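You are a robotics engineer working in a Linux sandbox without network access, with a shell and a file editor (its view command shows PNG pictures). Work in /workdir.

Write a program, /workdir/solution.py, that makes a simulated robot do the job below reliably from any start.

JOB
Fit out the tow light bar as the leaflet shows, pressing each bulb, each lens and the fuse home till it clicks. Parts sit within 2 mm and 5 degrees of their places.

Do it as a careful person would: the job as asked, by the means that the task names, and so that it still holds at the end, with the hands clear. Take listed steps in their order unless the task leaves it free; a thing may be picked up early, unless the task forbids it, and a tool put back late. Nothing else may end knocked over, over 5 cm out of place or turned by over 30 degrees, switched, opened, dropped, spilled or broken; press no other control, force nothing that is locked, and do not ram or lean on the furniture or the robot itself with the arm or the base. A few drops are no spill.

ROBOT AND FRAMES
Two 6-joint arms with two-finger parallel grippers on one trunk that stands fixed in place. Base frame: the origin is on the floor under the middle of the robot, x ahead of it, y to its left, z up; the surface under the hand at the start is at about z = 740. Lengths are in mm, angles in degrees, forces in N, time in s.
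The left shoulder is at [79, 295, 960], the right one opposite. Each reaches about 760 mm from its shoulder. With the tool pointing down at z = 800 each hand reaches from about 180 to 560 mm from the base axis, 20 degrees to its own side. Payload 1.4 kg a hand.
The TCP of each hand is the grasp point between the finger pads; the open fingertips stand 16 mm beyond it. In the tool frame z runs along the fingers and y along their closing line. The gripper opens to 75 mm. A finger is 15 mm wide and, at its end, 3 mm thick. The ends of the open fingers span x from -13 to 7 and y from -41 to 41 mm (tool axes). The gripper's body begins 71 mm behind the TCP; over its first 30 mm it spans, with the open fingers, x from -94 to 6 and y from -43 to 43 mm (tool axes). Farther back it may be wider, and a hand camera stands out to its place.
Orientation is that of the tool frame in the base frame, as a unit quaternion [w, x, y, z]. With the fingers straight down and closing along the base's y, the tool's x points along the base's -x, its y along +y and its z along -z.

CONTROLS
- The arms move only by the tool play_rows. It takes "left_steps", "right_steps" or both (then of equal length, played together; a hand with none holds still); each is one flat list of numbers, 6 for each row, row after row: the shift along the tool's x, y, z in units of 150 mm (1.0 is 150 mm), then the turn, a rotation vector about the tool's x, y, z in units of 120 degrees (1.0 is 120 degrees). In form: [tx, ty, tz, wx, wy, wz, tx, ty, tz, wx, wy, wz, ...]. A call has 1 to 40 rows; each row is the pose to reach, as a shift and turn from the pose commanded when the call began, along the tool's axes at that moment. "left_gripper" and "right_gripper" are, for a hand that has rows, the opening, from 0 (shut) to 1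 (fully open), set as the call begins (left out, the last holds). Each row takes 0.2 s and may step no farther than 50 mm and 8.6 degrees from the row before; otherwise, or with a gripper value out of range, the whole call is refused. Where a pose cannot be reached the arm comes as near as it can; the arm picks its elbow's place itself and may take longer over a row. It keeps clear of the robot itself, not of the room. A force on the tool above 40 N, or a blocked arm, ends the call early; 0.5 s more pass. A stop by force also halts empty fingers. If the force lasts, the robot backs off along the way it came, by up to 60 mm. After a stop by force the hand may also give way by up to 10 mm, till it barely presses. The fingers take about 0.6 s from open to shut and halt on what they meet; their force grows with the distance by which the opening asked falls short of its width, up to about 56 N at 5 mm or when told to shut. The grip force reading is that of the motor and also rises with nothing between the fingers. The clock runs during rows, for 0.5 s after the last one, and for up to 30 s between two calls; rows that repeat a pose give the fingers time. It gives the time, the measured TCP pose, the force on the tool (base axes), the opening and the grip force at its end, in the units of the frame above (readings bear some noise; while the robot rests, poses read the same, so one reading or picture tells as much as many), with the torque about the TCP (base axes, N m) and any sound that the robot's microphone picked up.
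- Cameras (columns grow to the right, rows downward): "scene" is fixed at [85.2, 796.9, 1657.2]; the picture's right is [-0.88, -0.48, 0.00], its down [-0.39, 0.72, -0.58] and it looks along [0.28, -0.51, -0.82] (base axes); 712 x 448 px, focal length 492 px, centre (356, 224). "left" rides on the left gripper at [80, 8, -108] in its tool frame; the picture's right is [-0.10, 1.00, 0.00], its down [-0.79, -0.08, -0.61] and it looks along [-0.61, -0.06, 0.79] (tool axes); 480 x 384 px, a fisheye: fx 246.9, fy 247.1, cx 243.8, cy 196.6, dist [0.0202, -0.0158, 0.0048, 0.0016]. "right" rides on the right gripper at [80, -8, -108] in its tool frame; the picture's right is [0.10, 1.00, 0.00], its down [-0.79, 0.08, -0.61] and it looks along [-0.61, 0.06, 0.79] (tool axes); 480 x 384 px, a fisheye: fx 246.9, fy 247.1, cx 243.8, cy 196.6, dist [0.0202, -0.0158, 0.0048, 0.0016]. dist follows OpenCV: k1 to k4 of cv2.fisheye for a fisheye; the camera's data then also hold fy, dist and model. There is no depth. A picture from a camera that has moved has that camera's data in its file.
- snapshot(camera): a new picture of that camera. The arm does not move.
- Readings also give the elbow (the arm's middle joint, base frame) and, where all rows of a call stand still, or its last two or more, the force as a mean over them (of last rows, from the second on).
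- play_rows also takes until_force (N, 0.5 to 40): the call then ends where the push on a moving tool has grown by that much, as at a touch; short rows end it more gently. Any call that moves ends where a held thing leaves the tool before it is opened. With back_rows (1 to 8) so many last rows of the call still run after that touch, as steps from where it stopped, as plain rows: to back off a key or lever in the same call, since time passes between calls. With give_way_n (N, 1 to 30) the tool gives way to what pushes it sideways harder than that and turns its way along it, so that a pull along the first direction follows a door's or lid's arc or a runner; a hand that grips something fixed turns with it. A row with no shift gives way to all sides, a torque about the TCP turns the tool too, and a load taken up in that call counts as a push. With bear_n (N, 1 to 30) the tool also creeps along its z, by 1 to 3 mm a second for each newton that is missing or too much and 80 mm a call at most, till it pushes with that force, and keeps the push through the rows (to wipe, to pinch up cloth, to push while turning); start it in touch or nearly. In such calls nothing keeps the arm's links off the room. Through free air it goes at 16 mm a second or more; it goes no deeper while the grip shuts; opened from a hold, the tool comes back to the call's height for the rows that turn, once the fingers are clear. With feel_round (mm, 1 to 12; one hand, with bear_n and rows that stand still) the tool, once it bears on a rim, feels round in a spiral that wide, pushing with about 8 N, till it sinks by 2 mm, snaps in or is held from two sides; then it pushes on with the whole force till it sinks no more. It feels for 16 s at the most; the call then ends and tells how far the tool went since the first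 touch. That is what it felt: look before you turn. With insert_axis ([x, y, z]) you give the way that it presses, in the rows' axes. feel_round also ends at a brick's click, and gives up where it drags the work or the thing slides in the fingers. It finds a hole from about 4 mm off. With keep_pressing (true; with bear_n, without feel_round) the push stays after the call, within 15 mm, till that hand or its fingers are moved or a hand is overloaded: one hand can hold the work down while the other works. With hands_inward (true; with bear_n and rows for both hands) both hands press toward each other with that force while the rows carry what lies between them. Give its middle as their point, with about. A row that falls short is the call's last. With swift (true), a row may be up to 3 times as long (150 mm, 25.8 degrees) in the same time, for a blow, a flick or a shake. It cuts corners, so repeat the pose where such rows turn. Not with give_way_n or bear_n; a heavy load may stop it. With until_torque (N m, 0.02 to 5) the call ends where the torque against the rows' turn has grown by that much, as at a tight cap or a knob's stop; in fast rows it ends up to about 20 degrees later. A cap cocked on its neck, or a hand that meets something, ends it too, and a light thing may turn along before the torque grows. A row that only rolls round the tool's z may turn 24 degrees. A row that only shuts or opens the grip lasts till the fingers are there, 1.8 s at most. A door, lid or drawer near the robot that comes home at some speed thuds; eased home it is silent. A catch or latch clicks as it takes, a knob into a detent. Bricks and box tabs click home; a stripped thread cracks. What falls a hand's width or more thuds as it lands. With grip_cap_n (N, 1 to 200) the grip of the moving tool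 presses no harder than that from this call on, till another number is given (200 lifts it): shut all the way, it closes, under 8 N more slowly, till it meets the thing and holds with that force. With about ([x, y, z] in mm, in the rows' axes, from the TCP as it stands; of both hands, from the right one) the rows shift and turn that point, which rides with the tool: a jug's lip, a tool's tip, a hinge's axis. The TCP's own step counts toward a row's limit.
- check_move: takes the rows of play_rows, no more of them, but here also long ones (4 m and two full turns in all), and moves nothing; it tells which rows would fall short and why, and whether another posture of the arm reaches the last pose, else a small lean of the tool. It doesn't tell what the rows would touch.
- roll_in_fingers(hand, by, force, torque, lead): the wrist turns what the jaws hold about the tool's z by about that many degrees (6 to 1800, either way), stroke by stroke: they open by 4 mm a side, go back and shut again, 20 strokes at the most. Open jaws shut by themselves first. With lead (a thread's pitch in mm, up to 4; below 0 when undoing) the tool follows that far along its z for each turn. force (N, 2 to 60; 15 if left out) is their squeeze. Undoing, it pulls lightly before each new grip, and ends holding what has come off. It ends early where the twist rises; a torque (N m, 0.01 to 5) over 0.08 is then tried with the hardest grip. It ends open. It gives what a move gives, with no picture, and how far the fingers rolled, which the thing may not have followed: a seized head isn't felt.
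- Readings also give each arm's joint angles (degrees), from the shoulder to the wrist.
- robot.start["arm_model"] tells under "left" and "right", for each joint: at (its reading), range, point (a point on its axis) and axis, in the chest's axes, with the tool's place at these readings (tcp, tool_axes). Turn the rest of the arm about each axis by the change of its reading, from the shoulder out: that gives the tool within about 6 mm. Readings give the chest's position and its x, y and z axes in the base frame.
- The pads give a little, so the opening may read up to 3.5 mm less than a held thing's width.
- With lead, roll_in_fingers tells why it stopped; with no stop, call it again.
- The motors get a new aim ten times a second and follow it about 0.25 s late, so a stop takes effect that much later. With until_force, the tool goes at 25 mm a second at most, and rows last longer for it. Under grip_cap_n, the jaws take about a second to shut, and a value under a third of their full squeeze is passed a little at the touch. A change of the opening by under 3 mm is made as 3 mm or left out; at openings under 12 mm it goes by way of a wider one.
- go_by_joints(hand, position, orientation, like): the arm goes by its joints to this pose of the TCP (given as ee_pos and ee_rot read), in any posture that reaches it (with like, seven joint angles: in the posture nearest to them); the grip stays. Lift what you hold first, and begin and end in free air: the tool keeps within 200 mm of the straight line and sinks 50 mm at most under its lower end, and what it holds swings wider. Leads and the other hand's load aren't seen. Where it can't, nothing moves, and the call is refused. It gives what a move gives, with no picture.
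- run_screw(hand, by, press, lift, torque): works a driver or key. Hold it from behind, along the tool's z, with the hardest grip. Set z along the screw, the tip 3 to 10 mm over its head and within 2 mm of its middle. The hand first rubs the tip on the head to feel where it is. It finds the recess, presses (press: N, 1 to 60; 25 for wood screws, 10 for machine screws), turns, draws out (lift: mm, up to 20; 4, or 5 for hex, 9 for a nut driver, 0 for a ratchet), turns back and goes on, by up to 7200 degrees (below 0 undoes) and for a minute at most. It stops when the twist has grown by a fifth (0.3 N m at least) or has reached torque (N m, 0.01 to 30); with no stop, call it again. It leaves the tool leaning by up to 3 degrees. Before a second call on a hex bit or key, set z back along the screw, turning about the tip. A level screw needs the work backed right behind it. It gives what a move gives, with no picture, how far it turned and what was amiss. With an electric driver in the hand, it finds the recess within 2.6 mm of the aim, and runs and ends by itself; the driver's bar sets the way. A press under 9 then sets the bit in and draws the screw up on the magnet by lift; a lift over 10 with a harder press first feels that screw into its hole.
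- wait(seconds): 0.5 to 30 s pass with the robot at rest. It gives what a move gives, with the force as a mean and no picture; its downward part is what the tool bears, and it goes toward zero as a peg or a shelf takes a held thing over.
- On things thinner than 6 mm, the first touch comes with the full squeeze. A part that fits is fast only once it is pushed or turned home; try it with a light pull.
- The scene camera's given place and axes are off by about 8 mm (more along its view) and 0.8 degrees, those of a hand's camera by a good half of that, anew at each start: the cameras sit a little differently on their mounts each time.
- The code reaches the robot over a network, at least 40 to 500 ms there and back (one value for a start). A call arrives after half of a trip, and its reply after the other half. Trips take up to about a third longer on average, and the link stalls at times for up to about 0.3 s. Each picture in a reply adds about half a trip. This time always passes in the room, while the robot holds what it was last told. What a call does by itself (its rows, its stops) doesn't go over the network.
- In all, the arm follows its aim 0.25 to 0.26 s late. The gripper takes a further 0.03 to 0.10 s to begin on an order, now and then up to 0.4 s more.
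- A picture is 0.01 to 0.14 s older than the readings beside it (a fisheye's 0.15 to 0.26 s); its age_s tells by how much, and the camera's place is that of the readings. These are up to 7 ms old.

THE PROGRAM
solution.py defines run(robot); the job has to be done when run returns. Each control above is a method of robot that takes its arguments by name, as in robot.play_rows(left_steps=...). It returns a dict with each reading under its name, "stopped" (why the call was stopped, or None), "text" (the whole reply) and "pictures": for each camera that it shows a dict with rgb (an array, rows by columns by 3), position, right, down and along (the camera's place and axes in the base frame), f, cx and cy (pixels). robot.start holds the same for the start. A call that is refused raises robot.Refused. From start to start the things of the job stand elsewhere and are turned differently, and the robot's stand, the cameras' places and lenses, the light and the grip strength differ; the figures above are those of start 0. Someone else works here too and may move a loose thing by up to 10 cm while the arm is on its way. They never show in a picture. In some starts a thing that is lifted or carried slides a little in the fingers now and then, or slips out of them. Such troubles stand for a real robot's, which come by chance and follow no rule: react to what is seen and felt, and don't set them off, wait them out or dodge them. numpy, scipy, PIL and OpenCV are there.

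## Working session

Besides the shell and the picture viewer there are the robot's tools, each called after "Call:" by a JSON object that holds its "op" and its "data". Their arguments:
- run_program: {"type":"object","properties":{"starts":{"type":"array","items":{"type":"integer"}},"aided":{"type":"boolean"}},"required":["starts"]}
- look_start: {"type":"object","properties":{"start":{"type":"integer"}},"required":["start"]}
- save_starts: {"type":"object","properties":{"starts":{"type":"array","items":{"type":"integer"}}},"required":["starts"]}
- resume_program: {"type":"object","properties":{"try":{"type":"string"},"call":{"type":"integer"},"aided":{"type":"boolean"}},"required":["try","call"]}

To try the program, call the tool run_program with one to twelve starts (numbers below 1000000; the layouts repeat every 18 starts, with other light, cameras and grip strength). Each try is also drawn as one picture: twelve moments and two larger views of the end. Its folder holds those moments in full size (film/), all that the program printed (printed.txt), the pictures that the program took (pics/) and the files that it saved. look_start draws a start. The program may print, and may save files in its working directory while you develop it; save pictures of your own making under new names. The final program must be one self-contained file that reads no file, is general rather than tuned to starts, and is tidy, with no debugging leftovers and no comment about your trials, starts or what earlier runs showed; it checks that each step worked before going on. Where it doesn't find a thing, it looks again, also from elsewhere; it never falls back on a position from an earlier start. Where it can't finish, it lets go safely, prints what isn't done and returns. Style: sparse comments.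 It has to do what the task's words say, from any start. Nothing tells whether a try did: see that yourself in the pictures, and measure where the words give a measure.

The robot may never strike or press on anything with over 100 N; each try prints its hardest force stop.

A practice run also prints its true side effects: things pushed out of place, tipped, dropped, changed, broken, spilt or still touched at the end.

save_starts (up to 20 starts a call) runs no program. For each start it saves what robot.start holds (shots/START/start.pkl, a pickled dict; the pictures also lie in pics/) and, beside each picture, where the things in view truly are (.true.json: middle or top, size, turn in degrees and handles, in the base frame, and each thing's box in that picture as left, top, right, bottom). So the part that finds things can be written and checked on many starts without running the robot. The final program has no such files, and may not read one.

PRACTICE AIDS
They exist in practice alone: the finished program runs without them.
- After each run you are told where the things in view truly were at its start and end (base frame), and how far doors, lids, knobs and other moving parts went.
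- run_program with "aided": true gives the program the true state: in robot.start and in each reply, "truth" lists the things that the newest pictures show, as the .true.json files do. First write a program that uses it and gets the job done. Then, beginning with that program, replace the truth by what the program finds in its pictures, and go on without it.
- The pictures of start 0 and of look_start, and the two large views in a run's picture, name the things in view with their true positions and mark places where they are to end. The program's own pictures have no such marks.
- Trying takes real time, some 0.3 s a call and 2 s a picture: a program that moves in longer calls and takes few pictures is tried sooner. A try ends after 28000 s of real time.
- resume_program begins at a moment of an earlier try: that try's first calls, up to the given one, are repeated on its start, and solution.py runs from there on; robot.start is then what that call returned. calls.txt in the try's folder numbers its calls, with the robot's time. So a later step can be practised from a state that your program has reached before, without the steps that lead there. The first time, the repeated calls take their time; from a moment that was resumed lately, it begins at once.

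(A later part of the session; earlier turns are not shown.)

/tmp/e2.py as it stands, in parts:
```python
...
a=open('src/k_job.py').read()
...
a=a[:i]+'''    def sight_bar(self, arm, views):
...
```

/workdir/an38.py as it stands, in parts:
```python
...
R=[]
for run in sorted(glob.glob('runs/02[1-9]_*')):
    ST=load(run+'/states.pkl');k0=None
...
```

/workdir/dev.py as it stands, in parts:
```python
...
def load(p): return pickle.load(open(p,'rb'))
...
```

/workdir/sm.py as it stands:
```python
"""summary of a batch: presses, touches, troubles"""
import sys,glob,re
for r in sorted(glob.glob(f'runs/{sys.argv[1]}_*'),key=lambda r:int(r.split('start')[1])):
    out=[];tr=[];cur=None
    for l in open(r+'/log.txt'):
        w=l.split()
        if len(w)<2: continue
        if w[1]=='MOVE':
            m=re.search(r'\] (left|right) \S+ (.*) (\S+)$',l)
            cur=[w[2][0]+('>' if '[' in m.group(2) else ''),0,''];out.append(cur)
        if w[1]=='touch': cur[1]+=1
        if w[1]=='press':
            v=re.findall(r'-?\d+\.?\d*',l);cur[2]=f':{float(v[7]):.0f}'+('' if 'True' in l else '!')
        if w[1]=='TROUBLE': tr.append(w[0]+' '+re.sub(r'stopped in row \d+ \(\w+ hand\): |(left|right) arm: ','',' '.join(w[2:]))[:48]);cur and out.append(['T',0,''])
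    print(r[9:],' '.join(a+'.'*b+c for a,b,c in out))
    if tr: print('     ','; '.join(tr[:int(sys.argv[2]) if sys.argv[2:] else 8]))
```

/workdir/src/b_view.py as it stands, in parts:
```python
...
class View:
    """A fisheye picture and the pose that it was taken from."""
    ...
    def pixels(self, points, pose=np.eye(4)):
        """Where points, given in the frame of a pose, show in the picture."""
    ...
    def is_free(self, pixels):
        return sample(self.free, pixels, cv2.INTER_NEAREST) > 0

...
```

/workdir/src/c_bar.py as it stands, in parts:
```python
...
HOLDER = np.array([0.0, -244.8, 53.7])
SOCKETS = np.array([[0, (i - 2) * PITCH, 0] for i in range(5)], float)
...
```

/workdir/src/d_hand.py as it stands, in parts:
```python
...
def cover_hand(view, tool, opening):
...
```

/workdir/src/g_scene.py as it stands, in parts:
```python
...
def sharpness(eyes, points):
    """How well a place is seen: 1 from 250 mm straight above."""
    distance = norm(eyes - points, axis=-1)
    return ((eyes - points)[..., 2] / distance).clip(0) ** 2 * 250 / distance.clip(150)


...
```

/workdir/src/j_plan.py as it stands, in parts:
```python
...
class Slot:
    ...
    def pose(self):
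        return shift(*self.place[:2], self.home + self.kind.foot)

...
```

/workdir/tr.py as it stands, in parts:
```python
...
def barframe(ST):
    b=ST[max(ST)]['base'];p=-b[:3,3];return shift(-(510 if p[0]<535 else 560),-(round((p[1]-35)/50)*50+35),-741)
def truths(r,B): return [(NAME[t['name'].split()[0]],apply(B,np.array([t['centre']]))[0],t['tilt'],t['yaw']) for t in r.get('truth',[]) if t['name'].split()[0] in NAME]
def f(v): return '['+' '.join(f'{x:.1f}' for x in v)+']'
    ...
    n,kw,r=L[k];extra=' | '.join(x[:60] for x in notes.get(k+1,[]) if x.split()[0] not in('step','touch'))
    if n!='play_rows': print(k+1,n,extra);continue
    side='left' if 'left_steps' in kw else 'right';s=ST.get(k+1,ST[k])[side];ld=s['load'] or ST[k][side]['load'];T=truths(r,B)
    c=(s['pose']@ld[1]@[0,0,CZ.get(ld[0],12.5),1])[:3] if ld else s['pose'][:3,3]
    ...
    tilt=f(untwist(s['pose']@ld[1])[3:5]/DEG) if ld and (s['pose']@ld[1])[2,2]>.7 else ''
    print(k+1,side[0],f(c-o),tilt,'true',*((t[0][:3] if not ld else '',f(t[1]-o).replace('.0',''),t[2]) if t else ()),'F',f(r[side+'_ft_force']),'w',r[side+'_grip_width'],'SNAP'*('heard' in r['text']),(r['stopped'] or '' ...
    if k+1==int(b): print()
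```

Call:
{"op": "run_program", "data": {"starts": [21,31,32,33,34,35,22,24,26,27,28,30], "aided": true}}

```text
start 21: the program ran to its end; ended at 1419 s after 800 calls; force stops 0; side effects: none; picture: runs/023_start21/film.png
truly, at the start (base frame, mm): reflector cup middle [422.0, 424.0, 748.0], turned -14.0 degrees; reflector cup middle [583.0, 368.0, 748.0], turned -35.0 degrees; reflector cup middle [581.0, -160.0, 748.0], turned 175.0 degrees; reflector cup middle [589.0, 199.0, 748.0], turned -44.0 degrees; reflector cup middle [610.0, -367.0, 748.0], turned -135.0 degrees; push-in bulb middle [592.0, 315.0, 751.0], turned 85.0 degrees; amber beehive lens middle [416.0, -314.0, 768.0], turned 61.0 degrees; push-in bulb middle [359.0, 287.0, 751.0], turned 128.0 degrees; red beehive lens middle [200.0, 203.0, 768.0], turned 90.0 degrees; push-in bulb middle [284.0, -14.0, 751.0], turned -179.0 degrees; white beehive lens middle [590.0, -535.0, 768.0], turned 160.0 degrees; push-in bulb middle [346.0, -185.0, 751.0], turned -2.0 degrees; red beehive lens middle [574.0, 32.0, 768.0], turned 65.0 degrees; push-in bulb middle [288.0, -126.0, 751.0], turned -125.0 degrees; amber beehive lens middle [433.0, 246.0, 768.0], turned 137.0 degrees; green fuse middle [357.0, -234.0, 744.0], turned 11.0 degrees
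truly, at the end (base frame, mm): amber beehive lens middle [510.0, -185.0, 809.0], turned 76.0 degrees; red beehive lens middle [510.0, 70.0, 809.0], turned -160.0 degrees; white beehive lens middle [510.0, -15.0, 809.0], turned -141.0 degrees; red beehive lens middle [510.0, -100.0, 809.0], turned -10.0 degrees; amber beehive lens middle [510.0, 155.0, 809.0], turned 122.0 degrees; green fuse middle [510.0, -260.0, 797.0], turned 91.0 degrees

start 31: the program ran to its end; ended at 1702 s after 1033 calls; force stops 0; side effects: none; picture: runs/023_start31/film.png
truly, at the start (base frame, mm): reflector cup middle [680.0, 345.0, 748.0], turned -139.0 degrees; reflector cup middle [360.0, 404.0, 748.0], turned -78.0 degrees; reflector cup middle [370.0, -255.0, 748.0], turned 179.0 degrees; reflector cup middle [269.0, 227.0, 748.0], turned 13.0 degrees; reflector cup middle [560.0, -473.0, 748.0], turned 160.0 degrees; push-in bulb middle [559.0, 292.0, 751.0], turned -164.0 degrees; amber beehive lens middle [454.0, -501.0, 768.0], turned 174.0 degrees; push-in bulb middle [342.0, -140.0, 751.0], turned -91.0 degrees; red beehive lens middle [590.0, 422.0, 768.0], turned -108.0 degrees; push-in bulb middle [334.0, 77.0, 751.0], turned -82.0 degrees; white beehive lens middle [677.0, -220.0, 768.0], turned -38.0 degrees; push-in bulb middle [360.0, 143.0, 751.0], turned -165.0 degrees; red beehive lens middle [442.0, -271.0, 768.0], turned 154.0 degrees; push-in bulb middle [613.0, 91.0, 751.0], turned -158.0 degrees; amber beehive lens middle [451.0, 296.0, 768.0], turned 93.0 degrees; green fuse middle [553.0, -372.0, 744.0], turned 90.0 degrees
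truly, at the end (base frame, mm): reflector cup middle [560.0, -185.0, 788.0], turned -170.0 degrees; amber beehive lens middle [560.0, -185.0, 809.0], turned -139.0 degrees; push-in bulb middle [560.0, -185.0, 806.0], turned -171.0 degrees; red beehive lens middle [560.0, 70.0, 809.0], turned -153.0 degrees; white beehive lens middle [560.0, -15.0, 809.0], turned 5.0 degrees; red beehive lens middle [560.0, -100.0, 809.0], turned 169.0 degrees; amber beehive lens middle [560.0, 155.0, 809.0], turned 76.0 degrees; green fuse middle [560.0, -260.0, 797.0], turned 91.0 degrees

start 32: the program ran to its end; ended at 3129 s after 1340 calls; force stops 0; side effects: none; picture: runs/023_start32/film.png
truly, at the start (base frame, mm): reflector cup middle [657.0, 323.0, 748.0], turned 119.0 degrees; reflector cup middle [325.0, 380.0, 748.0], turned -70.0 degrees; reflector cup middle [474.0, -269.0, 748.0], turned 21.0 degrees; reflector cup middle [479.0, 230.0, 748.0], turned -150.0 degrees; reflector cup middle [278.0, -273.0, 748.0], turned -92.0 degrees; push-in bulb middle [383.0, -279.0, 751.0], turned -124.0 degrees; amber beehive lens middle [495.0, -411.0, 768.0], turned 41.0 degrees; push-in bulb middle [336.0, 134.0, 751.0], turned -177.0 degrees; red beehive lens middle [572.0, 265.0, 768.0], turned -47.0 degrees; push-in bulb middle [336.0, -57.0, 751.0], turned 89.0 degrees; white beehive lens middle [515.0, -530.0, 768.0], turned 83.0 degrees; push-in bulb middle [492.0, 55.0, 751.0], turned -142.0 degrees; red beehive lens middle [304.0, -152.0, 768.0], turned 42.0 degrees; push-in bulb middle [393.0, -158.0, 751.0], turned -109.0 degrees; amber beehive lens middle [415.0, 337.0, 768.0], turned 60.0 degrees; green fuse middle [635.0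, -89.0, 744.0], turned 156.0 degrees
truly, at the end (base frame, mm): amber beehive lens middle [560.0, -185.0, 809.0], turned 70.0 degrees; red beehive lens middle [560.0, 70.0, 809.0], turned -63.0 degrees; white beehive lens middle [560.0, -15.0, 809.0], turned 141.0 degrees; red beehive lens middle [560.0, -100.0, 809.0], turned 12.0 degrees; amber beehive lens middle [560.0, 155.0, 809.0], turned 36.0 degrees; green fuse middle [570.0, -260.0, 802.0], turned 90.0 degrees
Stopped: no fuse could be fitted
Not fitted: fuse

start 33: the program ran to its end; ended at 1543 s after 802 calls; force stops 0; side effects: none; picture: runs/023_start33/film.png
truly, at the start (base frame, mm): reflector cup middle [471.0, 193.0, 748.0], turned -3.0 degrees; reflector cup middle [234.0, 72.0, 748.0], turned -160.0 degrees; reflector cup middle [295.0, -305.0, 748.0], turned -64.0 degrees; reflector cup middle [663.0, 189.0, 748.0], turned 18.0 degrees; reflector cup middle [574.0, -243.0, 748.0], turned 99.0 degrees; push-in bulb middle [433.0, 46.0, 751.0], turned -25.0 degrees; amber beehive lens middle [256.0, -533.0, 768.0], turned 158.0 degrees; push-in bulb middle [441.0, -182.0, 751.0], turned 90.0 degrees; red beehive lens middle [291.0, -129.0, 768.0], turned -31.0 degrees; push-in bulb middle [574.0, 12.0, 751.0], turned 135.0 degrees; white beehive lens middle [660.0, -453.0, 768.0], turned -115.0 degrees; push-in bulb middle [411.0, -303.0, 751.0], turned -87.0 degrees; red beehive lens middle [396.0, -509.0, 768.0], turned 165.0 degrees; push-in bulb middle [392.0, 165.0, 751.0], turned -108.0 degrees; amber beehive lens middle [341.0, 320.0, 768.0], turned 93.0 degrees; green fuse middle [328.0, -14.0, 744.0], turned 91.0 degrees
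truly, at the end (base frame, mm): reflector cup middle [510.0, -235.0, 788.0], turned 110.0 degrees; push-in bulb middle [510.0, -235.0, 806.0], turned -156.0 degrees; amber beehive lens middle [510.0, -235.0, 809.0], turned -161.0 degrees; red beehive lens middle [510.0, 20.0, 809.0], turned -3.0 degrees; white beehive lens middle [510.0, -65.0, 809.0], turned -71.0 degrees; red beehive lens middle [510.0, -150.0, 809.0], turned -150.0 degrees; amber beehive lens middle [510.0, 105.0, 809.0], turned 66.0 degrees; green fuse middle [510.0, -310.0, 797.0], turned 90.0 degrees

start 34: the program ran to its end; ended at 1655 s after 909 calls; force stops 0; side effects: none; picture: runs/023_start34/film.png
truly, at the start (base frame, mm): reflector cup middle [242.0, 43.0, 748.0], turned 47.0 degrees; reflector cup middle [477.0, 69.0, 748.0], turned -15.0 degrees; reflector cup middle [566.0, -625.0, 748.0], turned 172.0 degrees; reflector cup middle [649.0, -111.0, 748.0], turned 173.0 degrees; reflector cup middle [579.0, -714.0, 748.0], turned 118.0 degrees; push-in bulb middle [298.0, -402.0, 751.0], turned -146.0 degrees; amber beehive lens middle [225.0, -562.0, 768.0], turned -85.0 degrees; push-in bulb middle [576.0, -308.0, 751.0], turned 20.0 degrees; red beehive lens middle [584.0, 88.0, 768.0], turned 43.0 degrees; push-in bulb middle [441.0, -145.0, 751.0], turned -62.0 degrees; white beehive lens middle [339.0, -625.0, 768.0], turned 33.0 degrees; push-in bulb middle [480.0, -584.0, 751.0], turned 41.0 degrees; red beehive lens middle [414.0, -508.0, 768.0], turned -1.0 degrees; push-in bulb middle [341.0, -493.0, 751.0], turned 14.0 degrees; amber beehive lens middle [206.0, -120.0, 768.0], turned 174.0 degrees; green fuse middle [576.0, -142.0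, 744.0], turned 62.0 degrees
truly, at the end (base frame, mm): reflector cup middle [510.0, -95.0, 788.0], turned 4.0 degrees; reflector cup middle [510.0, -180.0, 788.0], turned 161.0 degrees; amber beehive lens middle [510.0, -95.0, 809.0], turned -10.0 degrees; red beehive lens middle [510.0, -180.0, 809.0], turned 28.0 degrees; white beehive lens middle [510.0, -265.0, 809.0], turned 0.0 degrees; push-in bulb middle [510.0, -180.0, 806.0], turned -165.0 degrees; red beehive lens middle [510.0, -350.0, 809.0], turned 14.0 degrees; push-in bulb middle [510.0, -95.0, 806.0], turned 162.0 degrees; amber beehive lens middle [510.0, -435.0, 809.0], turned 26.0 degrees; green fuse middle [510.0, -510.0, 797.0], turned 90.0 degrees; bulb block middle [393.0, -287.0, 749.0], turned -90.0 degrees

start 35: the program ran to its end; ended at 2062 s after 1097 calls; force stops 0; side effects: none; picture: runs/023_start35/film.png
truly, at the start (base frame, mm): reflector cup middle [554.0, 72.0, 748.0], turned 66.0 degrees; reflector cup middle [477.0, 162.0, 748.0], turned -169.0 degrees; reflector cup middle [505.0, -525.0, 748.0], turned 93.0 degrees; reflector cup middle [468.0, 98.0, 748.0], turned 98.0 degrees; reflector cup middle [424.0, -553.0, 748.0], turned 110.0 degrees; push-in bulb middle [292.0, -62.0, 751.0], turned 16.0 degrees; amber beehive lens middle [534.0, -636.0, 768.0], turned 4.0 degrees; push-in bulb middle [371.0, -49.0, 751.0], turned -177.0 degrees; red beehive lens middle [494.0, 267.0, 768.0], turned 2.0 degrees; push-in bulb middle [486.0, -261.0, 751.0], turned 179.0 degrees; white beehive lens middle [324.0, -230.0, 768.0], turned -48.0 degrees; push-in bulb middle [622.0, -355.0, 751.0], turned 102.0 degrees; red beehive lens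 middle [283.0, -447.0, 768.0], turned -16.0 degrees; push-in bulb middle [493.0, -109.0, 751.0], turned 91.0 degrees; amber beehive lens middle [352.0, -117.0, 768.0], turned 88.0 degrees; green fuse middle [623.0, -288.0, 744.0], turned -180.0 degrees
truly, at the end (base frame, mm): reflector cup middle [560.0, -45.0, 788.0], turned 154.0 degrees; amber beehive lens middle [560.0, -45.0, 809.0], turned 63.0 degrees; red beehive lens middle [560.0, -130.0, 809.0], turned -28.0 degrees; white beehive lens middle [560.0, -215.0, 809.0], turned -48.0 degrees; push-in bulb middle [560.0, -45.0, 806.0], turned 141.0 degrees; red beehive lens middle [560.0, -300.0, 809.0], turned -144.0 degrees; amber beehive lens middle [560.0, -385.0, 809.0], turned 44.0 degrees; green fuse middle [560.0, -460.0, 797.0], turned 90.0 degrees; scrap tray middle [472.0, 815.0, 755.0], turned -90.0 degrees

start 22: the program ran to its end; ended at 1712 s after 859 calls; force stops 0; side effects: none; picture: runs/023_start22/film.png
truly, at the start (base frame, mm): reflector cup middle [590.0, 261.0, 748.0], turned 26.0 degrees; reflector cup middle [226.0, 335.0, 748.0], turned -3.0 degrees; reflector cup middle [559.0, -602.0, 748.0], turned -105.0 degrees; reflector cup middle [505.0, 261.0, 748.0], turned 133.0 degrees; reflector cup middle [618.0, -343.0, 748.0], turned 136.0 degrees; push-in bulb middle [357.0, 296.0, 751.0], turned -51.0 degrees; amber beehive lens middle [482.0, -383.0, 768.0], turned -11.0 degrees; push-in bulb middle [427.0, 123.0, 751.0], turned -97.0 degrees; red beehive lens middle [284.0, -149.0, 768.0], turned -130.0 degrees; push-in bulb middle [344.0, 136.0, 751.0], turned 93.0 degrees; white beehive lens middle [282.0, -264.0, 768.0], turned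 21.0 degrees; push-in bulb middle [434.0, -131.0, 751.0], turned 93.0 degrees; red beehive lens middle [411.0, -304.0, 768.0], turned -80.0 degrees; push-in bulb middle [444.0, -69.0, 751.0], turned -95.0 degrees; amber beehive lens middle [341.0, 224.0, 768.0], turned 148.0 degrees; green fuse middle [296.0, -363.0, 744.0], turned -29.0 degrees
truly, at the end (base frame, mm): reflector cup middle [510.0, -235.0, 788.0], turned -44.0 degrees; amber beehive lens middle [510.0, -235.0, 809.0], turned 63.0 degrees; red beehive lens middle [510.0, 20.0, 809.0], turned -100.0 degrees; white beehive lens middle [510.0, -65.0, 809.0], turned 6.0 degrees; push-in bulb middle [510.0, -235.0, 806.0], turned 125.0 degrees; red beehive lens middle [510.0, -150.0, 809.0], turned -65.0 degrees; amber beehive lens middle [510.0, 105.0, 809.0], turned 133.0 degrees; green fuse middle [510.0, -310.0, 797.0], turned 90.0 degrees

start 24: the program ran to its end; ended at 1807 s after 1013 calls; force stops 0; side effects: none; picture: runs/023_start24/film.png
truly, at the start (base frame, mm): reflector cup middle [314.0, 269.0, 748.0], turned -140.0 degrees; reflector cup middle [602.0, 434.0, 748.0], turned 167.0 degrees; reflector cup middle [563.0, -367.0, 748.0], turned -9.0 degrees; reflector cup middle [464.0, 410.0, 748.0], turned 28.0 degrees; reflector cup middle [626.0, -280.0, 748.0], turned -21.0 degrees; push-in bulb middle [307.0, 50.0, 751.0], turned 121.0 degrees; amber beehive lens middle [342.0, -186.0, 768.0], turned 171.0 degrees; push-in bulb middle [353.0, 84.0, 751.0], turned 178.0 degrees; red beehive lens middle [523.0, 259.0, 768.0], turned 21.0 degrees; push-in bulb middle [313.0, -31.0, 751.0], turned 47.0 degrees; white beehive lens middle [299.0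, -272.0, 768.0], turned 162.0 degrees; push-in bulb middle [302.0, 203.0, 751.0], turned 117.0 degrees; red beehive lens middle [657.0, -456.0, 768.0], turned -63.0 degrees; push-in bulb middle [629.0, -1.0, 751.0], turned 33.0 degrees; amber beehive lens middle [614.0, 246.0, 768.0], turned -67.0 degrees; green fuse middle [367.0, -90.0, 744.0], turned 140.0 degrees
truly, at the end (base frame, mm): amber beehive lens middle [560.0, -185.0, 809.0], turned 86.0 degrees; red beehive lens middle [560.0, 70.0, 809.0], turned 36.0 degrees; white beehive lens middle [560.0, -15.0, 809.0], turned -108.0 degrees; red beehive lens middle [560.0, -100.0, 809.0], turned -33.0 degrees; amber beehive lens middle [560.0, 155.0, 809.0], turned -98.0 degrees; green fuse middle [560.0, -260.0, 797.0], turned 90.0 degrees

start 26: the program ran to its end; ended at 1800 s after 1001 calls; force stops 0; side effects: none; picture: runs/023_start26/film.png
truly, at the start (base frame, mm): reflector cup middle [612.0, 418.0, 748.0], turned -75.0 degrees; reflector cup middle [389.0, 368.0, 748.0], turned -67.0 degrees; reflector cup middle [624.0, 570.0, 748.0], turned -71.0 degrees; reflector cup middle [532.0, -360.0, 748.0], turned -35.0 degrees; push-in bulb middle [622.0, 106.0, 751.0], turned 66.0 degrees; amber beehive lens middle [423.0, -336.0, 768.0], turned -1.0 degrees; push-in bulb middle [485.0, 33.0, 751.0], turned 115.0 degrees; red beehive lens middle [467.0, 345.0, 768.0], turned -88.0 degrees; push-in bulb middle [363.0, 52.0, 751.0], turned 146.0 degrees; white beehive lens middle [376.0, -190.0, 768.0], turned -66.0 degrees; push-in bulb middle [640.0, 309.0, 751.0], turned 34.0 degrees; red beehive lens middle [340.0, 197.0, 768.0], turned -72.0 degrees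; push-in bulb middle [519.0, -225.0, 751.0], turned -142.0 degrees; amber beehive lens middle [371.0, 522.0, 768.0], turned 93.0 degrees; green fuse middle [336.0, -21.0, 744.0], turned -74.0 degrees; bulb block middle [443.0, 113.0, 749.0], turned -90.0 degrees
truly, at the end (base frame, mm): white beehive lens middle [560.0, 135.0, 809.0], turned -22.0 degrees; red beehive lens middle [560.0, 220.0, 809.0], turned -72.0 degrees; amber beehive lens middle [560.0, 305.0, 809.0], turned 64.0 degrees

start 27: the program ran to its end; ended at 2201 s after 1152 calls; force stops 0; side effects: none; picture: runs/023_start27/film.png
truly, at the start (base frame, mm): reflector cup middle [336.0, 501.0, 748.0], turned 96.0 degrees; reflector cup middle [398.0, 377.0, 748.0], turned 148.0 degrees; reflector cup middle [503.0, -269.0, 748.0], turned 52.0 degrees; reflector cup middle [623.0, 543.0, 748.0], turned 37.0 degrees; reflector cup middle [685.0, -355.0, 748.0], turned 7.0 degrees; push-in bulb middle [492.0, 44.0, 751.0], turned -48.0 degrees; amber beehive lens middle [267.0, -218.0, 768.0], turned 85.0 degrees; push-in bulb middle [392.0, 133.0, 751.0], turned 25.0 degrees; red beehive lens middle [612.0, 395.0, 768.0], turned 24.0 degrees; push-in bulb middle [398.0, 269.0, 751.0], turned -176.0 degrees; white beehive lens middle [398.0, -306.0, 768.0], turned 163.0 degrees; push-in bulb middle [349.0, -167.0, 751.0], turned 135.0 degrees; red beehive lens middle [455.0, -181.0, 768.0], turned 8.0 degrees; push-in bulb middle [602.0, -242.0, 751.0], turned 13.0 degrees; amber beehive lens middle [292.0, 199.0, 768.0], turned -144.0 degrees; green fuse middle [331.0, -49.0, 744.0], turned -61.0 degrees
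truly, at the end (base frame, mm): amber beehive lens middle [560.0, 255.0, 809.0], turned 158.0 degrees; red beehive lens middle [560.0, 170.0, 809.0], turned 18.0 degrees; white beehive lens middle [560.0, 85.0, 809.0], turned -7.0 degrees; red beehive lens middle [560.0, 0.0, 809.0], turned 21.0 degrees; amber beehive lens middle [560.0, -85.0, 809.0], turned 171.0 degrees

start 28: the program ran to its end; ended at 1416 s after 736 calls; force stops 0; side effects: none; picture: runs/023_start28/film.png
truly, at the start (base frame, mm): reflector cup middle [663.0, 480.0, 748.0], turned -118.0 degrees; reflector cup middle [517.0, 601.0, 748.0], turned 6.0 degrees; reflector cup middle [427.0, -243.0, 748.0], turned -81.0 degrees; reflector cup middle [286.0, 483.0, 748.0], turned -115.0 degrees; reflector cup middle [685.0, -177.0, 748.0], turned 137.0 degrees; push-in bulb middle [435.0, 451.0, 751.0], turned -57.0 degrees; amber beehive lens middle [589.0, -313.0, 768.0], turned 42.0 degrees; push-in bulb middle [311.0, 59.0, 751.0], turned -152.0 degrees; red beehive lens middle [312.0, 226.0, 768.0], turned -61.0 degrees; push-in bulb middle [392.0, -154.0, 751.0], turned -170.0 degrees; white beehive lens middle [308.0, -242.0, 768.0], turned -101.0 degrees; push-in bulb middle [243.0, 102.0, 751.0], turned 123.0 degrees; red beehive lens middle [488.0, -175.0, 768.0], turned -178.0 degrees; push-in bulb middle [383.0, 361.0, 751.0], turned -87.0 degrees; amber beehive lens middle [526.0, 404.0, 768.0], turned -122.0 degrees; green fuse middle [299.0, -63.0, 744.0], turned 150.0 degrees
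truly, at the end (base frame, mm): amber beehive lens middle [510.0, -35.0, 809.0], turned 71.0 degrees; red beehive lens middle [510.0, 220.0, 809.0], turned -62.0 degrees; white beehive lens middle [510.0, 135.0, 809.0], turned -58.0 degrees; red beehive lens middle [510.0, 50.0, 809.0], turned 152.0 degrees; amber beehive lens middle [510.0, 305.0, 809.0], turned -167.0 degrees; green fuse middle [510.0, -110.0, 798.0], turned 89.0 degrees

start 30: the program ran to its end; ended at 1612 s after 851 calls; force stops 0; side effects: none; picture: runs/023_start30/film.png
truly, at the start (base frame, mm): reflector cup middle [491.0, 408.0, 748.0], turned 21.0 degrees; reflector cup middle [322.0, 18.0, 748.0], turned -88.0 degrees; reflector cup middle [177.0, -196.0, 748.0], turned 18.0 degrees; reflector cup middle [585.0, 445.0, 748.0], turned 47.0 degrees; reflector cup middle [286.0, -159.0, 748.0], turned 25.0 degrees; push-in bulb middle [279.0, 169.0, 751.0], turned 95.0 degrees; push-in bulb middle [440.0, -86.0, 751.0], turned 59.0 degrees; red beehive lens middle [312.0, 385.0, 768.0], turned 94.0 degrees; push-in bulb middle [294.0, -57.0, 751.0], turned 161.0 degrees; white beehive lens middle [345.0, -453.0, 768.0], turned 17.0 degrees; push-in bulb middle [208.0, 94.0, 751.0], turned -137.0 degrees; red beehive lens middle [514.0, -299.0, 768.0], turned -18.0 degrees; push-in bulb middle [289.0, 243.0, 751.0], turned 136.0 degrees; amber beehive lens middle [610.0, 186.0, 768.0], turned -155.0 degrees; green fuse middle [419.0, -312.0, 744.0], turned 30.0 degrees; bulb block middle [393.0, 13.0, 749.0], turned -90.0 degrees
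truly, at the end (base frame, mm): reflector cup middle [511.0, -135.0, 788.0], turned -123.0 degrees; amber beehive lens middle [510.0, -135.0, 809.0], turned -167.0 degrees; red beehive lens middle [510.0, 120.0, 809.0], turned 50.0 degrees; white beehive lens middle [510.0, 35.0, 809.0], turned 78.0 degrees; red beehive lens middle [510.0, -50.0, 809.0], turned 13.0 degrees; push-in bulb middle [510.0, -135.0, 806.0], turned 135.0 degrees; amber beehive lens middle [510.0, 205.0, 809.0], turned -155.0 degrees; green fuse middle [510.0, -210.0, 797.0], turned 90.0 degrees
```

```bash
cd /workdir; python sm.py 023 14; cat > fin.py <<'EOF'
"""last known truth of every part per run (aided runs)"""
from tr import *
for r in sorted(glob.glob(f'runs/{sys.argv[1]}_*'),key=lambda r:int(r.split('start')[1])):
    S,L=load(r+'/calls.pkl');ST=load(r+'/states.pkl');B=barframe(ST);last={}
    slots={'cup':[(s,47) for s in SOCKETS],'bulb':[(s,65) for s in SOCKETS],'white lens':[(SOCKETS[2],68)],'red lens':[(SOCKETS[i],68) for i in(1,3)],'amber lens':[(SOCKETS[i],68) for i in(0,4)],'fuse':[(HOLDER,56)]}
    for n,kw,x in L:
        for t in truths(x,B):
            for i,(s,z) in enumerate(slots[t[0]]):
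                if norm(t[1][:2]-s[:2])<20 and t[1][2]>35: last[t[0],i]=(t[1]-(s[0],s[1],z),t[2])
    bad=[(k,i,*((f(last[k,i][0]),last[k,i][1]) if (k,i) in last else ('unseen',))) for k in slots for i in range(len(slots[k])) if (k,i) not in last or np.abs(last[k,i][0]).max()>1.5 or last[k,i][1]>3]
    print(r[9:],'clicks',sum('heard' in x.get('text','') and 'snap' in x['text'] for n,kw,x in L),'off:',bad)
EOF
python fin.py 023
```

```text
start21 r> c c c c c b:15 b:15 b:15 b> b:19 b> b:15 w:20 r:15 r...:19 a..:19 a:14 f:19
start22 c c c c. c> T T c. b:15 b:20 b> b:14 b> b T T T b:19 b> b:19 w:17 r:20 r:24 a.:19 a:14 f:19
      210 SABOTAGE cup [-229.9 340.4 84.3]; 213 lost the cup; 444 SABOTAGE bulb [-254.2 133.5 76.2]; 450 lost the bulb; 463 bulb 1 is not home False
start24 b> c c c. c c b:16 b:15 b:15 b:16 b:19 w T T T w T T T w> w> w T w.:19 r:20 r:20 a T T T a:20 a> T a:16 f:14
      490 SABOTAGE white lens [-261.7 -248.6 68.3]; 494 lost the white lens; 508 white lens 3 is not home False; 542 SABOTAGE white lens [-128.0 19.8 108.2]; 546 lost the white lens; 557 white lens 3 is not home False; 625 the white lens is no longer there; 793 SABOTAGE amber lens [-214.0 -169.1 88.3]; 797 lost the amber lens; 807 amber lens 1 is not home False; 893 none to be had amber lens
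start26 c. c c c. c> c b:21 b> b T T T b> T T b:15 b> b:15 b> b:16 b> b.:15 w.:19 r:16 r:23 a:20 a:19 f> f T T T f> f:16
      334 SABOTAGE bulb [-309.9 -336.7 87.4]; 339 lost the bulb; 353 bulb 2 is not home False; 383 SABOTAGE bulb [-203.9 -270.7 79.0]; 386 lost the bulb; 895 SABOTAGE fuse [-274.3 -323.3 88.0]; 900 lost the fuse; 918 fuse is not home False
start27 c c T T T c c c c T c> T T c b:20 b:19 b> b:23 b> b:14 b> b:16 w T T T w> w> T w..:20 r T T T r:19 T r> r T r:20 a.:20 a:15 f> f:15
      109 SABOTAGE cup [-177.4 400.5 80.3]; 114 lost the cup; 121 cup 3 is not home False; 232 the cup is no longer there; 247 the cup is no longer there; 260 none to be had cup; 612 SABOTAGE white lens [-160.9 -391.8 85.2]; 616 lost the white lens; 630 white lens 3 is not home False; 687 none to be had white lens; 806 SABOTAGE red lens [7.2 253.9 107.2]; 810 lost the red lens; 820 red lens 4 is not home False; 875 none to be had red lens
start28 c c c c c b:20 b:17 b:16 b:16 b> b.:16 w.:17 r..:20 r:20 a:16 a:20 f:11
start30 c c T c c c c b:20 b:16 b:15 b> b:14 b> T b> b:17 w......:20 r:16 r:16 a.:15 a.:21 f:21
      108 the cup is not between the fingers as it should ; 425 the fingers do not get round the part
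start31 c c.. c. c. c b:16 b:31! T b:18 b:22 b> b:31 b> T b> T b> T b> T b> b:15 w T w:24 r:15 r.:23 a:19 a.:19 f> f:18
      360 bulb 3 is not home True; 537 the fingers do not get round the part; 564 the fingers do not get round the part; 598 the fingers do not get round the part; 629 the fingers do not get round the part; 727 no room to take the white lens this way
start32 f> c c c c T c.. c b.:15 b:15 b:20 b> b:19 b> b:21 w:19 r.:20 r.:20 a:20 a.:21 f T T T T T T T T T T T T
      195 the cup is not between the fingers as it should ; 871 fuse is not home False; 877 none to be had fuse; 918 none to be had fuse; 958 none to be had fuse; 999 none to be had fuse; 1041 none to be had fuse; 1083 none to be had fuse; 1124 none to be had fuse; 1166 none to be had fuse; 1212 none to be had fuse; 1253 none to be had fuse; 1296 none to be had fuse
start33 c T c c c. c c. b:20 b> b:16 b> b:16 b> b:20 b> b:15 w:20 r:16 r:17 a.:20 a:16 f:9
      77 the cup is not between the fingers as it should 
start34 c c c. c.... c. b:21 b:15 b> b:19 b> b:21 b> b:19 w T T w> w> T w.:19 r:19 r.:14 a:15 a.:18 f> f:18
      517 the held thing left the tool; the commanded pose; 519 in recovery: lost the white lens; 575 none to be had white lens
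start35 c c c. c T c... c b.:19 b:15 b> b:19 b> b:20 b> b:14 w:14 r T T T r..:20 r> r> T r:19 a:19 a:20 f> f T T T f T T T f> f:19
      165 the cup is not between the fingers as it should ; 598 SABOTAGE red lens [-268.2 -239.2 94.3]; 602 lost the red lens; 612 red lens 2 is not home False; 748 none to be had red lens; 951 SABOTAGE fuse [-198.3 70.5 107.2]; 957 lost the fuse; 972 fuse is not home False; 999 SABOTAGE fuse [-265.3 98.1 101.7]; 1005 lost the fuse; 1019 fuse is not home False
start21 clicks 11 off: []
start22 clicks 11 off: []
start24 clicks 11 off: []
start26 clicks 11 off: []
start27 clicks 11 off: []
start28 clicks 11 off: []
start30 clicks 11 off: []
start31 clicks 11 off: []
start32 clicks 10 off: [('fuse', 0, '[10.0 -0.2 5.0]', 38)]
start33 clicks 11 off: []
start34 clicks 11 off: []
start35 clicks 11 off: []
```

```bash
cd /workdir && ls -l --time-style=full-iso runs/023_*/log.txt | awk '{print $7,$9}' | cut -c1-8,19-; awk '$1>=835 && $1<=877' runs/023_start32/log.txt | cut -c1-120; python tr.py 023_start32 850 872
```

```text
07:53:24 runs/023_start21/log.txt
08:01:56 runs/023_start22/log.txt
07:56:49 runs/023_start24/log.txt
07:59:56 runs/023_start26/log.txt
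08:06:54 runs/023_start27/log.txt
07:53:22 runs/023_start28/log.txt
07:55:18 runs/023_start30/log.txt
07:56:24 runs/023_start31/log.txt
08:19:44 runs/023_start32/log.txt
07:56:25 runs/023_start33/log.txt
07:58:00 runs/023_start34/log.txt
08:03:17 runs/023_start35/log.txt
835 bar 44 0.71 [-0.5 0.1 -0.6]
835 hover 3.18 52.83
835 take [-0.1 -0.2 0.2] 3.18 52.83
840 at [0.3 -0.2 -0.4]
841 width 28.50
844 held [-0.7 -0.0 -0.5] [0.0 0.0 -0.0]
848 bar 48 0.38 [-0.5 0.5 -0.1]
848 held [0.6 -0.1 0.4] [0.0 0.0 -0.0]
852  step [0.0 0.0] [-0.0 0.4 55.2] [-1.2 0.8 1.2]
853  step [0.0 0.0] [-1.0 -0.1 49.2] [0.4 0.0 -0.7]
854  step [-1.0 -0.1] [-0.5 -0.4 46.7] [-0.4 0.2 0.4]
855  step [-0.5 -0.4] [-0.7 -0.1 42.2] [0.5 0.4 -0.1]
855 end [-0.7 -0.1 42.2] -0.10
859 pressing 2.40 right [5.2 37.9 -49.9 -61.5 -2.0 1.8]
861 bar 107 0.68 [0.3 -1.3 0.1]
866 at [0.1 -0.3 -0.5]
867 contact right 16.00 [0.1 -0.4 -1.8] 0.00
871 TROUBLE fuse is not home False
873 bar 114 0.73 [0.6 0.5 -0.5]
875 bar 53 0.65 [0.0 0.6 0.4]
877 bar 59 0.71 [-0.4 0.0 -0.9]
877 TROUBLE none to be had fuse
850 r [-0.7 -1.0 74.0] [-0.3 0.1] true  [2 -1 75] 1 F [0.1 0.7 -0.4] w 28.5   
851 r [-0.1 0.6 74.7] [0.1 -0.0] true  [2 1 75] 1 F [0.8 1.0 0.3] w 28.5   
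852 r [-0.1 0.5 72.2] [0.1 -0.2] true  [3 1 73] 1 F [-1.2 0.8 1.2] w 28.5   
853 r [-1.0 0.2 66.2] [-0.1 0.2] true  [2 0 67] 1 F [0.4 0.0 -0.7] w 28.5   
854 r [-0.6 -0.1 63.7] [-0.1 -0.0] true  [2 0 65] 1 F [-0.4 0.2 0.4] w 28.5   
855 r [-0.7 0.1 59.2] [-0.0 0.1] true  [2 1 60] 1 F [0.5 0.4 -0.1] w 28.5   end [-0.7 -0.1 42.2] -0.10
856 r [-0.7 0.6 59.2] [-0.0 0.1] true  [2 1 60] 1 F [0.4 1.0 0.7] w 28.5   
857 r [-0.9 0.8 59.2] [-0.1 0.1] true  [10 0 61] 38 F [0.0 -0.1 -0.1] w 40.3   
858 r [-12.1 1.6 88.1]  true fus [10 0 61] 38 F [-0.5 -0.2 -0.3] w 40.3   
859 r [-11.1 0.6 135.2]  true fus [10 0 61] 38 F [0.5 0.9 -0.6] w 40.3   
860 r [1.0 0.8 134.1]  true fus [10 0 61] 38 F [-0.7 0.3 0.3] w 40.3   
861 snapshot bar 107 0.68 [0.3 -1.3 0.1]
862 r [-1.4 1.0 111.2]  true fus [10 0 61] 38 F [-0.3 0.5 0.1] w 40.3   
863 r [-0.8 -0.4 85.7]  true fus [10 0 61] 38 F [0.0 0.4 -0.3] w 40.3   
864 r [-1.0 -0.1 81.3]  true fus [10 0 61] 38 F [-1.5 0.5 -0.1] w 40.3   
865 r [-1.5 0.2 78.4]  true fus [10 0 61] 38 F [1.4 -0.7 0.1] w 40.3   
866 r [-0.4 -0.1 82.4]  true fus [10 0 61] 38 F [0.2 1.1 -0.3] w 40.3   at [0.1 -0.3 -0.5]
867 r [-0.4 -0.2 81.1]  true fus [10 0 61] 38 F [0.7 0.4 0.5] w 0.0   contact right 16.00 [0.1 -0.4 -1.8] 0.00
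868 r [-0.8 -0.2 80.3]  true fus [10 0 61] 38 F [0.2 -0.8 0.1] w 0.0   
869 r [-0.8 -0.5 80.3]  true fus [10 0 61] 38 F [-0.8 0.1 0.5] w 40.0   
870 r [-1.2 0.2 98.8]  true fus [10 0 61] 38 F [-0.3 0.3 -1.5] w 40.0   
871 r [0.3 -0.9 128.7]  true fus [10 0 61] 38 F [-0.6 0.3 -0.7] w 40.0   TROUBLE fuse is not home False
872 r [-19.7 -112.7 251.1]  true fus [10 0 61] 38 F [1.1 0.4 0.4] w 75.0   
```

```bash
cd /workdir && cat > an41.py <<'EOF'
from dev import *
run=sys.argv[1];S,L=load(f'runs/{run}/calls.pkl');ST=load(f'runs/{run}/states.pkl');ims=[]
for k in map(int,sys.argv[2:]):
    n,kw,r=L[k-1];side=kw['camera'];s=ST[k][side];v=View(r['pictures'][side],s['pose']@s['mount'])
    c=v.pixels(HOLDER[None]+(0,0,5))[0];x,y=int(c[0]),int(c[1]);h=48
    im=np.pad(r['pictures'][side]['rgb'],((h,h),(h,h),(0,0)))[y:y+2*h,x:x+2*h,::-1]
    ims.append(cv2.resize((255*(im/255)**.6).astype(np.uint8),None,fx=4,fy=4,interpolation=cv2.INTER_CUBIC))
cv2.imwrite('v/a.png',np.hstack(ims))
EOF
grep " bar " runs/023_start32/log.txt | tail -n +60 | head -0; python - <<'EOF'
from dev import *
run='023_start32';S,L=load(f'runs/{run}/calls.pkl');ST=load(f'runs/{run}/states.pkl')
out=[]
for k,(n,kw,r) in enumerate(L[:875],1):
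    if n=='snapshot' and k>70:
        side=kw['camera'];s=ST[k][side];v=View(r['pictures'][side],s['pose']@s['mount']);cover_hand(v,s['pose'],50)
        if v.is_free(v.pixels(HOLDER[None]))[0]: out.append((round(float(sharpness(v.pose[:3,3],HOLDER)),2),k))
print(sorted(out)[-8:])
EOF
```

```text
[(0.65, 489), (0.75, 117), (0.8, 765), (0.82, 747), (0.83, 126), (0.85, 78), (0.88, 861), (1.0, 875)]
```

```bash
cd /workdir && python an41.py 023_start32 78 126 848 861 875
```

```text
(no output)
```

View /workdir/v/a.png

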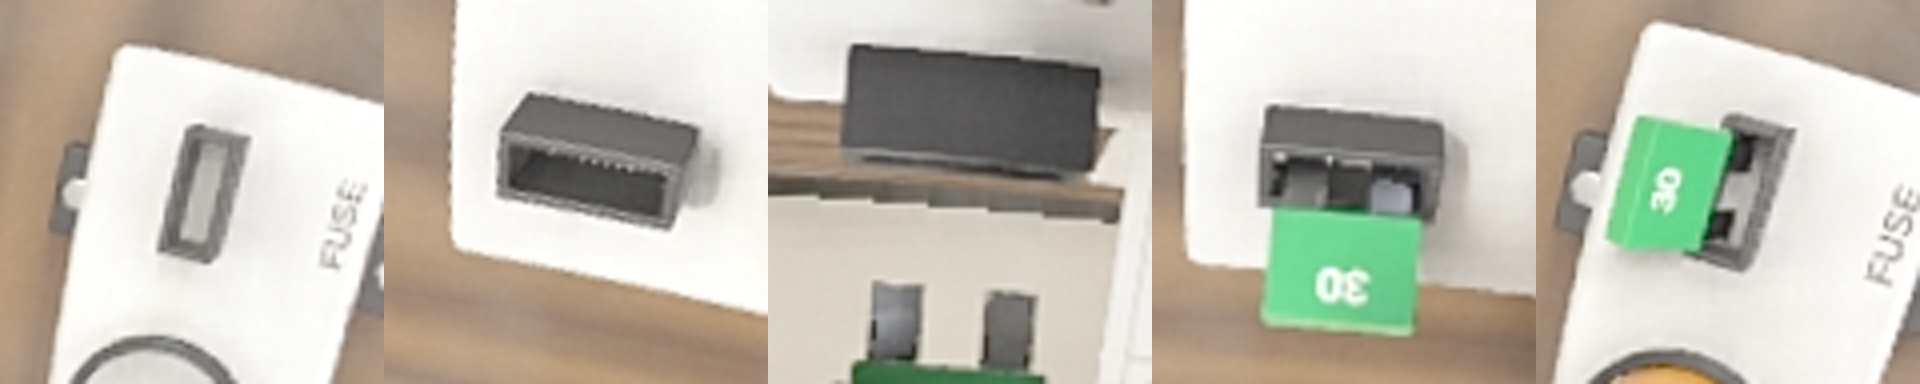

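```bash
cd /workdir && cat > an42.py <<'EOF'
from tr import *
for r in sorted(glob.glob('runs/02[1-9]_*')):
    lines=[l.split() for l in open(r+'/log.txt') if l.strip()];cur=None;ends=[]
    for w in lines:
        if w[1]=='MOVE': cur=w[2];lean=w[-1]
        if w[1]=='end' and cur=='fuse': ends.append((int(w[0]),lean))
    if not ends or (sys.argv[1:] and r[5:8] not in sys.argv[1:]): continue
    S,L=load(r+'/calls.pkl');ST=load(r+'/states.pkl');B=barframe(ST)
    for k,lean in ends:
        while L[k-1][0]!='play_rows': k-=1
        n,kw,x=L[k-1];side='left' if 'left_steps' in kw else 'right';s=ST[k][side];P=s['pose']@s['load'][1];c=(P@[0,0,-6.3,1])[:3]
        def tru(j):
            T=[t for t in truths(L[j][2],B) if t[0]=='fuse'];return (f(T[0][1]-(0,-245,0)).replace('.0',''),T[0][2]) if T else None
        print(r[5:],lean,'est',f(c-(0,-245,0)),'true',*tru(k-1),'F',f(x[side+'_ft_force']),'after',*tru(k+4))
EOF
python an42.py
```

```text
021_start18 63.00 est [0.2 -0.9 60.7] true [0 0 62] 0 F [-5.9 -1.7 5.2] after [0 0 62] 0
021_start19 55.00 est [-0.2 -0.1 62.3] true [1 0 64] 3 F [-3.5 1.3 4.8] after [1 0 64] 3
021_start20 71.00 est [-0.4 0.3 60.5] true [1 0 62] 3 F [-2.2 0.0 1.9] after [1 0 62] 3
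021_start23 67.00 est [0.7 -0.1 61.7] true [0 0 66] 0 F [-5.4 0.1 4.7] after [0 0 66] 0
021_start25 67.00 est [-0.4 -0.1 61.2] true [0 0 63] 0 F [-4.2 0.2 2.6] after [0 0 63] 0
021_start29 71.00 est [-0.2 0.2 63.5] true [0 0 66] 0 F [-5.6 1.3 4.3] after [0 0 66] 0
021_start30 71.00 est [0.3 0.2 63.0] true [0 0 67] 1 F [-4.5 -0.3 4.2] after [0 0 67] 1
022_start0 59.00 est [-0.0 -0.5 61.5] true [1 0 63] 2 F [-3.5 -2.5 3.7] after [0 0 63] 2
022_start1 59.00 est [-0.8 0.7 59.3] true [3 1 60] 1 F [0.0 -0.2 0.4] after [0 0 58] 2
022_start11 63.00 est [1.1 -0.6 62.9] true [0 0 66] 1 F [-4.4 0.7 4.8] after [0 0 66] 1
022_start12 71.00 est [0.4 0.5 62.9] true [0 0 67] 0 F [-5.9 -0.5 4.4] after [0 0 67] 0
022_start14 67.00 est [-0.6 -0.4 61.4] true [0 0 62] 0 F [-6.3 -1.0 5.0] after [0 0 62] 0
022_start16 67.00 est [0.0 0.7 61.6] true [0 0 64] 0 F [-3.4 0.4 2.9] after [0 0 64] 0
022_start17 71.00 est [0.1 -0.6 61.5] true [0 0 63] 0 F [0.0 -0.8 -0.1] after [0 0 63] 0
022_start2 63.00 est [0.9 -0.4 61.1] true [1 0 62] 3 F [-6.6 -1.4 5.0] after [1 0 62] 3
022_start5 67.00 est [-0.1 -0.0 58.9] true [2 -1 63] 1 F [0.1 0.2 1.3] after [0 0 59] 1
022_start6 71.00 est [-2.2 -1.0 61.4] true [-2 0 61] 1 F [-0.7 -0.4 -0.1] after [0 0 60] 1
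022_start8 55.00 est [0.8 -0.2 64.7] true [0 0 66] 1 F [-4.2 -1.5 4.1] after [0 0 66] 1
022_start9 55.00 est [0.3 0.1 61.2] true [0 0 62] 1 F [-4.9 -0.4 4.8] after [0 0 62] 1
023_start21 67.00 est [-0.4 0.2 64.0] true [0 0 67] 0 F [-5.2 -1.3 5.7] after [0 0 67] 0
023_start22 71.00 est [-1.2 -0.1 64.7] true [0 0 67] 0 F [-5.0 -0.1 4.4] after [0 0 67] 0
023_start24 71.00 est [0.4 -0.3 63.5] true [0 0 66] 0 F [-6.6 0.6 6.0] after [0 0 66] 0
023_start26 55.00 est [-0.5 0.3 60.9] true [-1 2 62] 1 F [-0.1 0.1 0.4] after [0 0 59] 1
023_start27 55.00 est [0.1 -0.5 60.6] true [0 0 62] 0 F [-3.8 -0.6 5.1] after [0 0 62] 0
023_start28 71.00 est [0.7 -1.6 60.0] true [2 -1 62] 0 F [-0.9 0.0 -0.3] after [0 0 58] 2
023_start30 71.00 est [-0.0 -0.7 62.1] true [0 0 66] 1 F [-6.0 -0.9 5.7] after [0 0 66] 1
023_start31 67.00 est [-0.2 -0.3 61.6] true [0 0 67] 0 F [-5.9 -0.9 3.9] after [0 0 67] 1
023_start32 63.00 est [-0.7 0.1 59.2] true [2 1 60] 1 F [0.5 0.4 -0.1] after [10 0 61] 38
023_start33 71.00 est [0.5 0.0 64.3] true [0 0 66] 0 F [-4.0 -0.6 4.6] after [0 0 66] 0
023_start34 63.00 est [1.2 0.9 64.4] true [0 0 66] 0 F [-6.6 1.0 5.0] after [0 0 66] 0
023_start35 67.00 est [0.3 0.0 64.4] true [0 0 66] 0 F [-4.8 0.8 4.4] after [0 0 66] 0
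```

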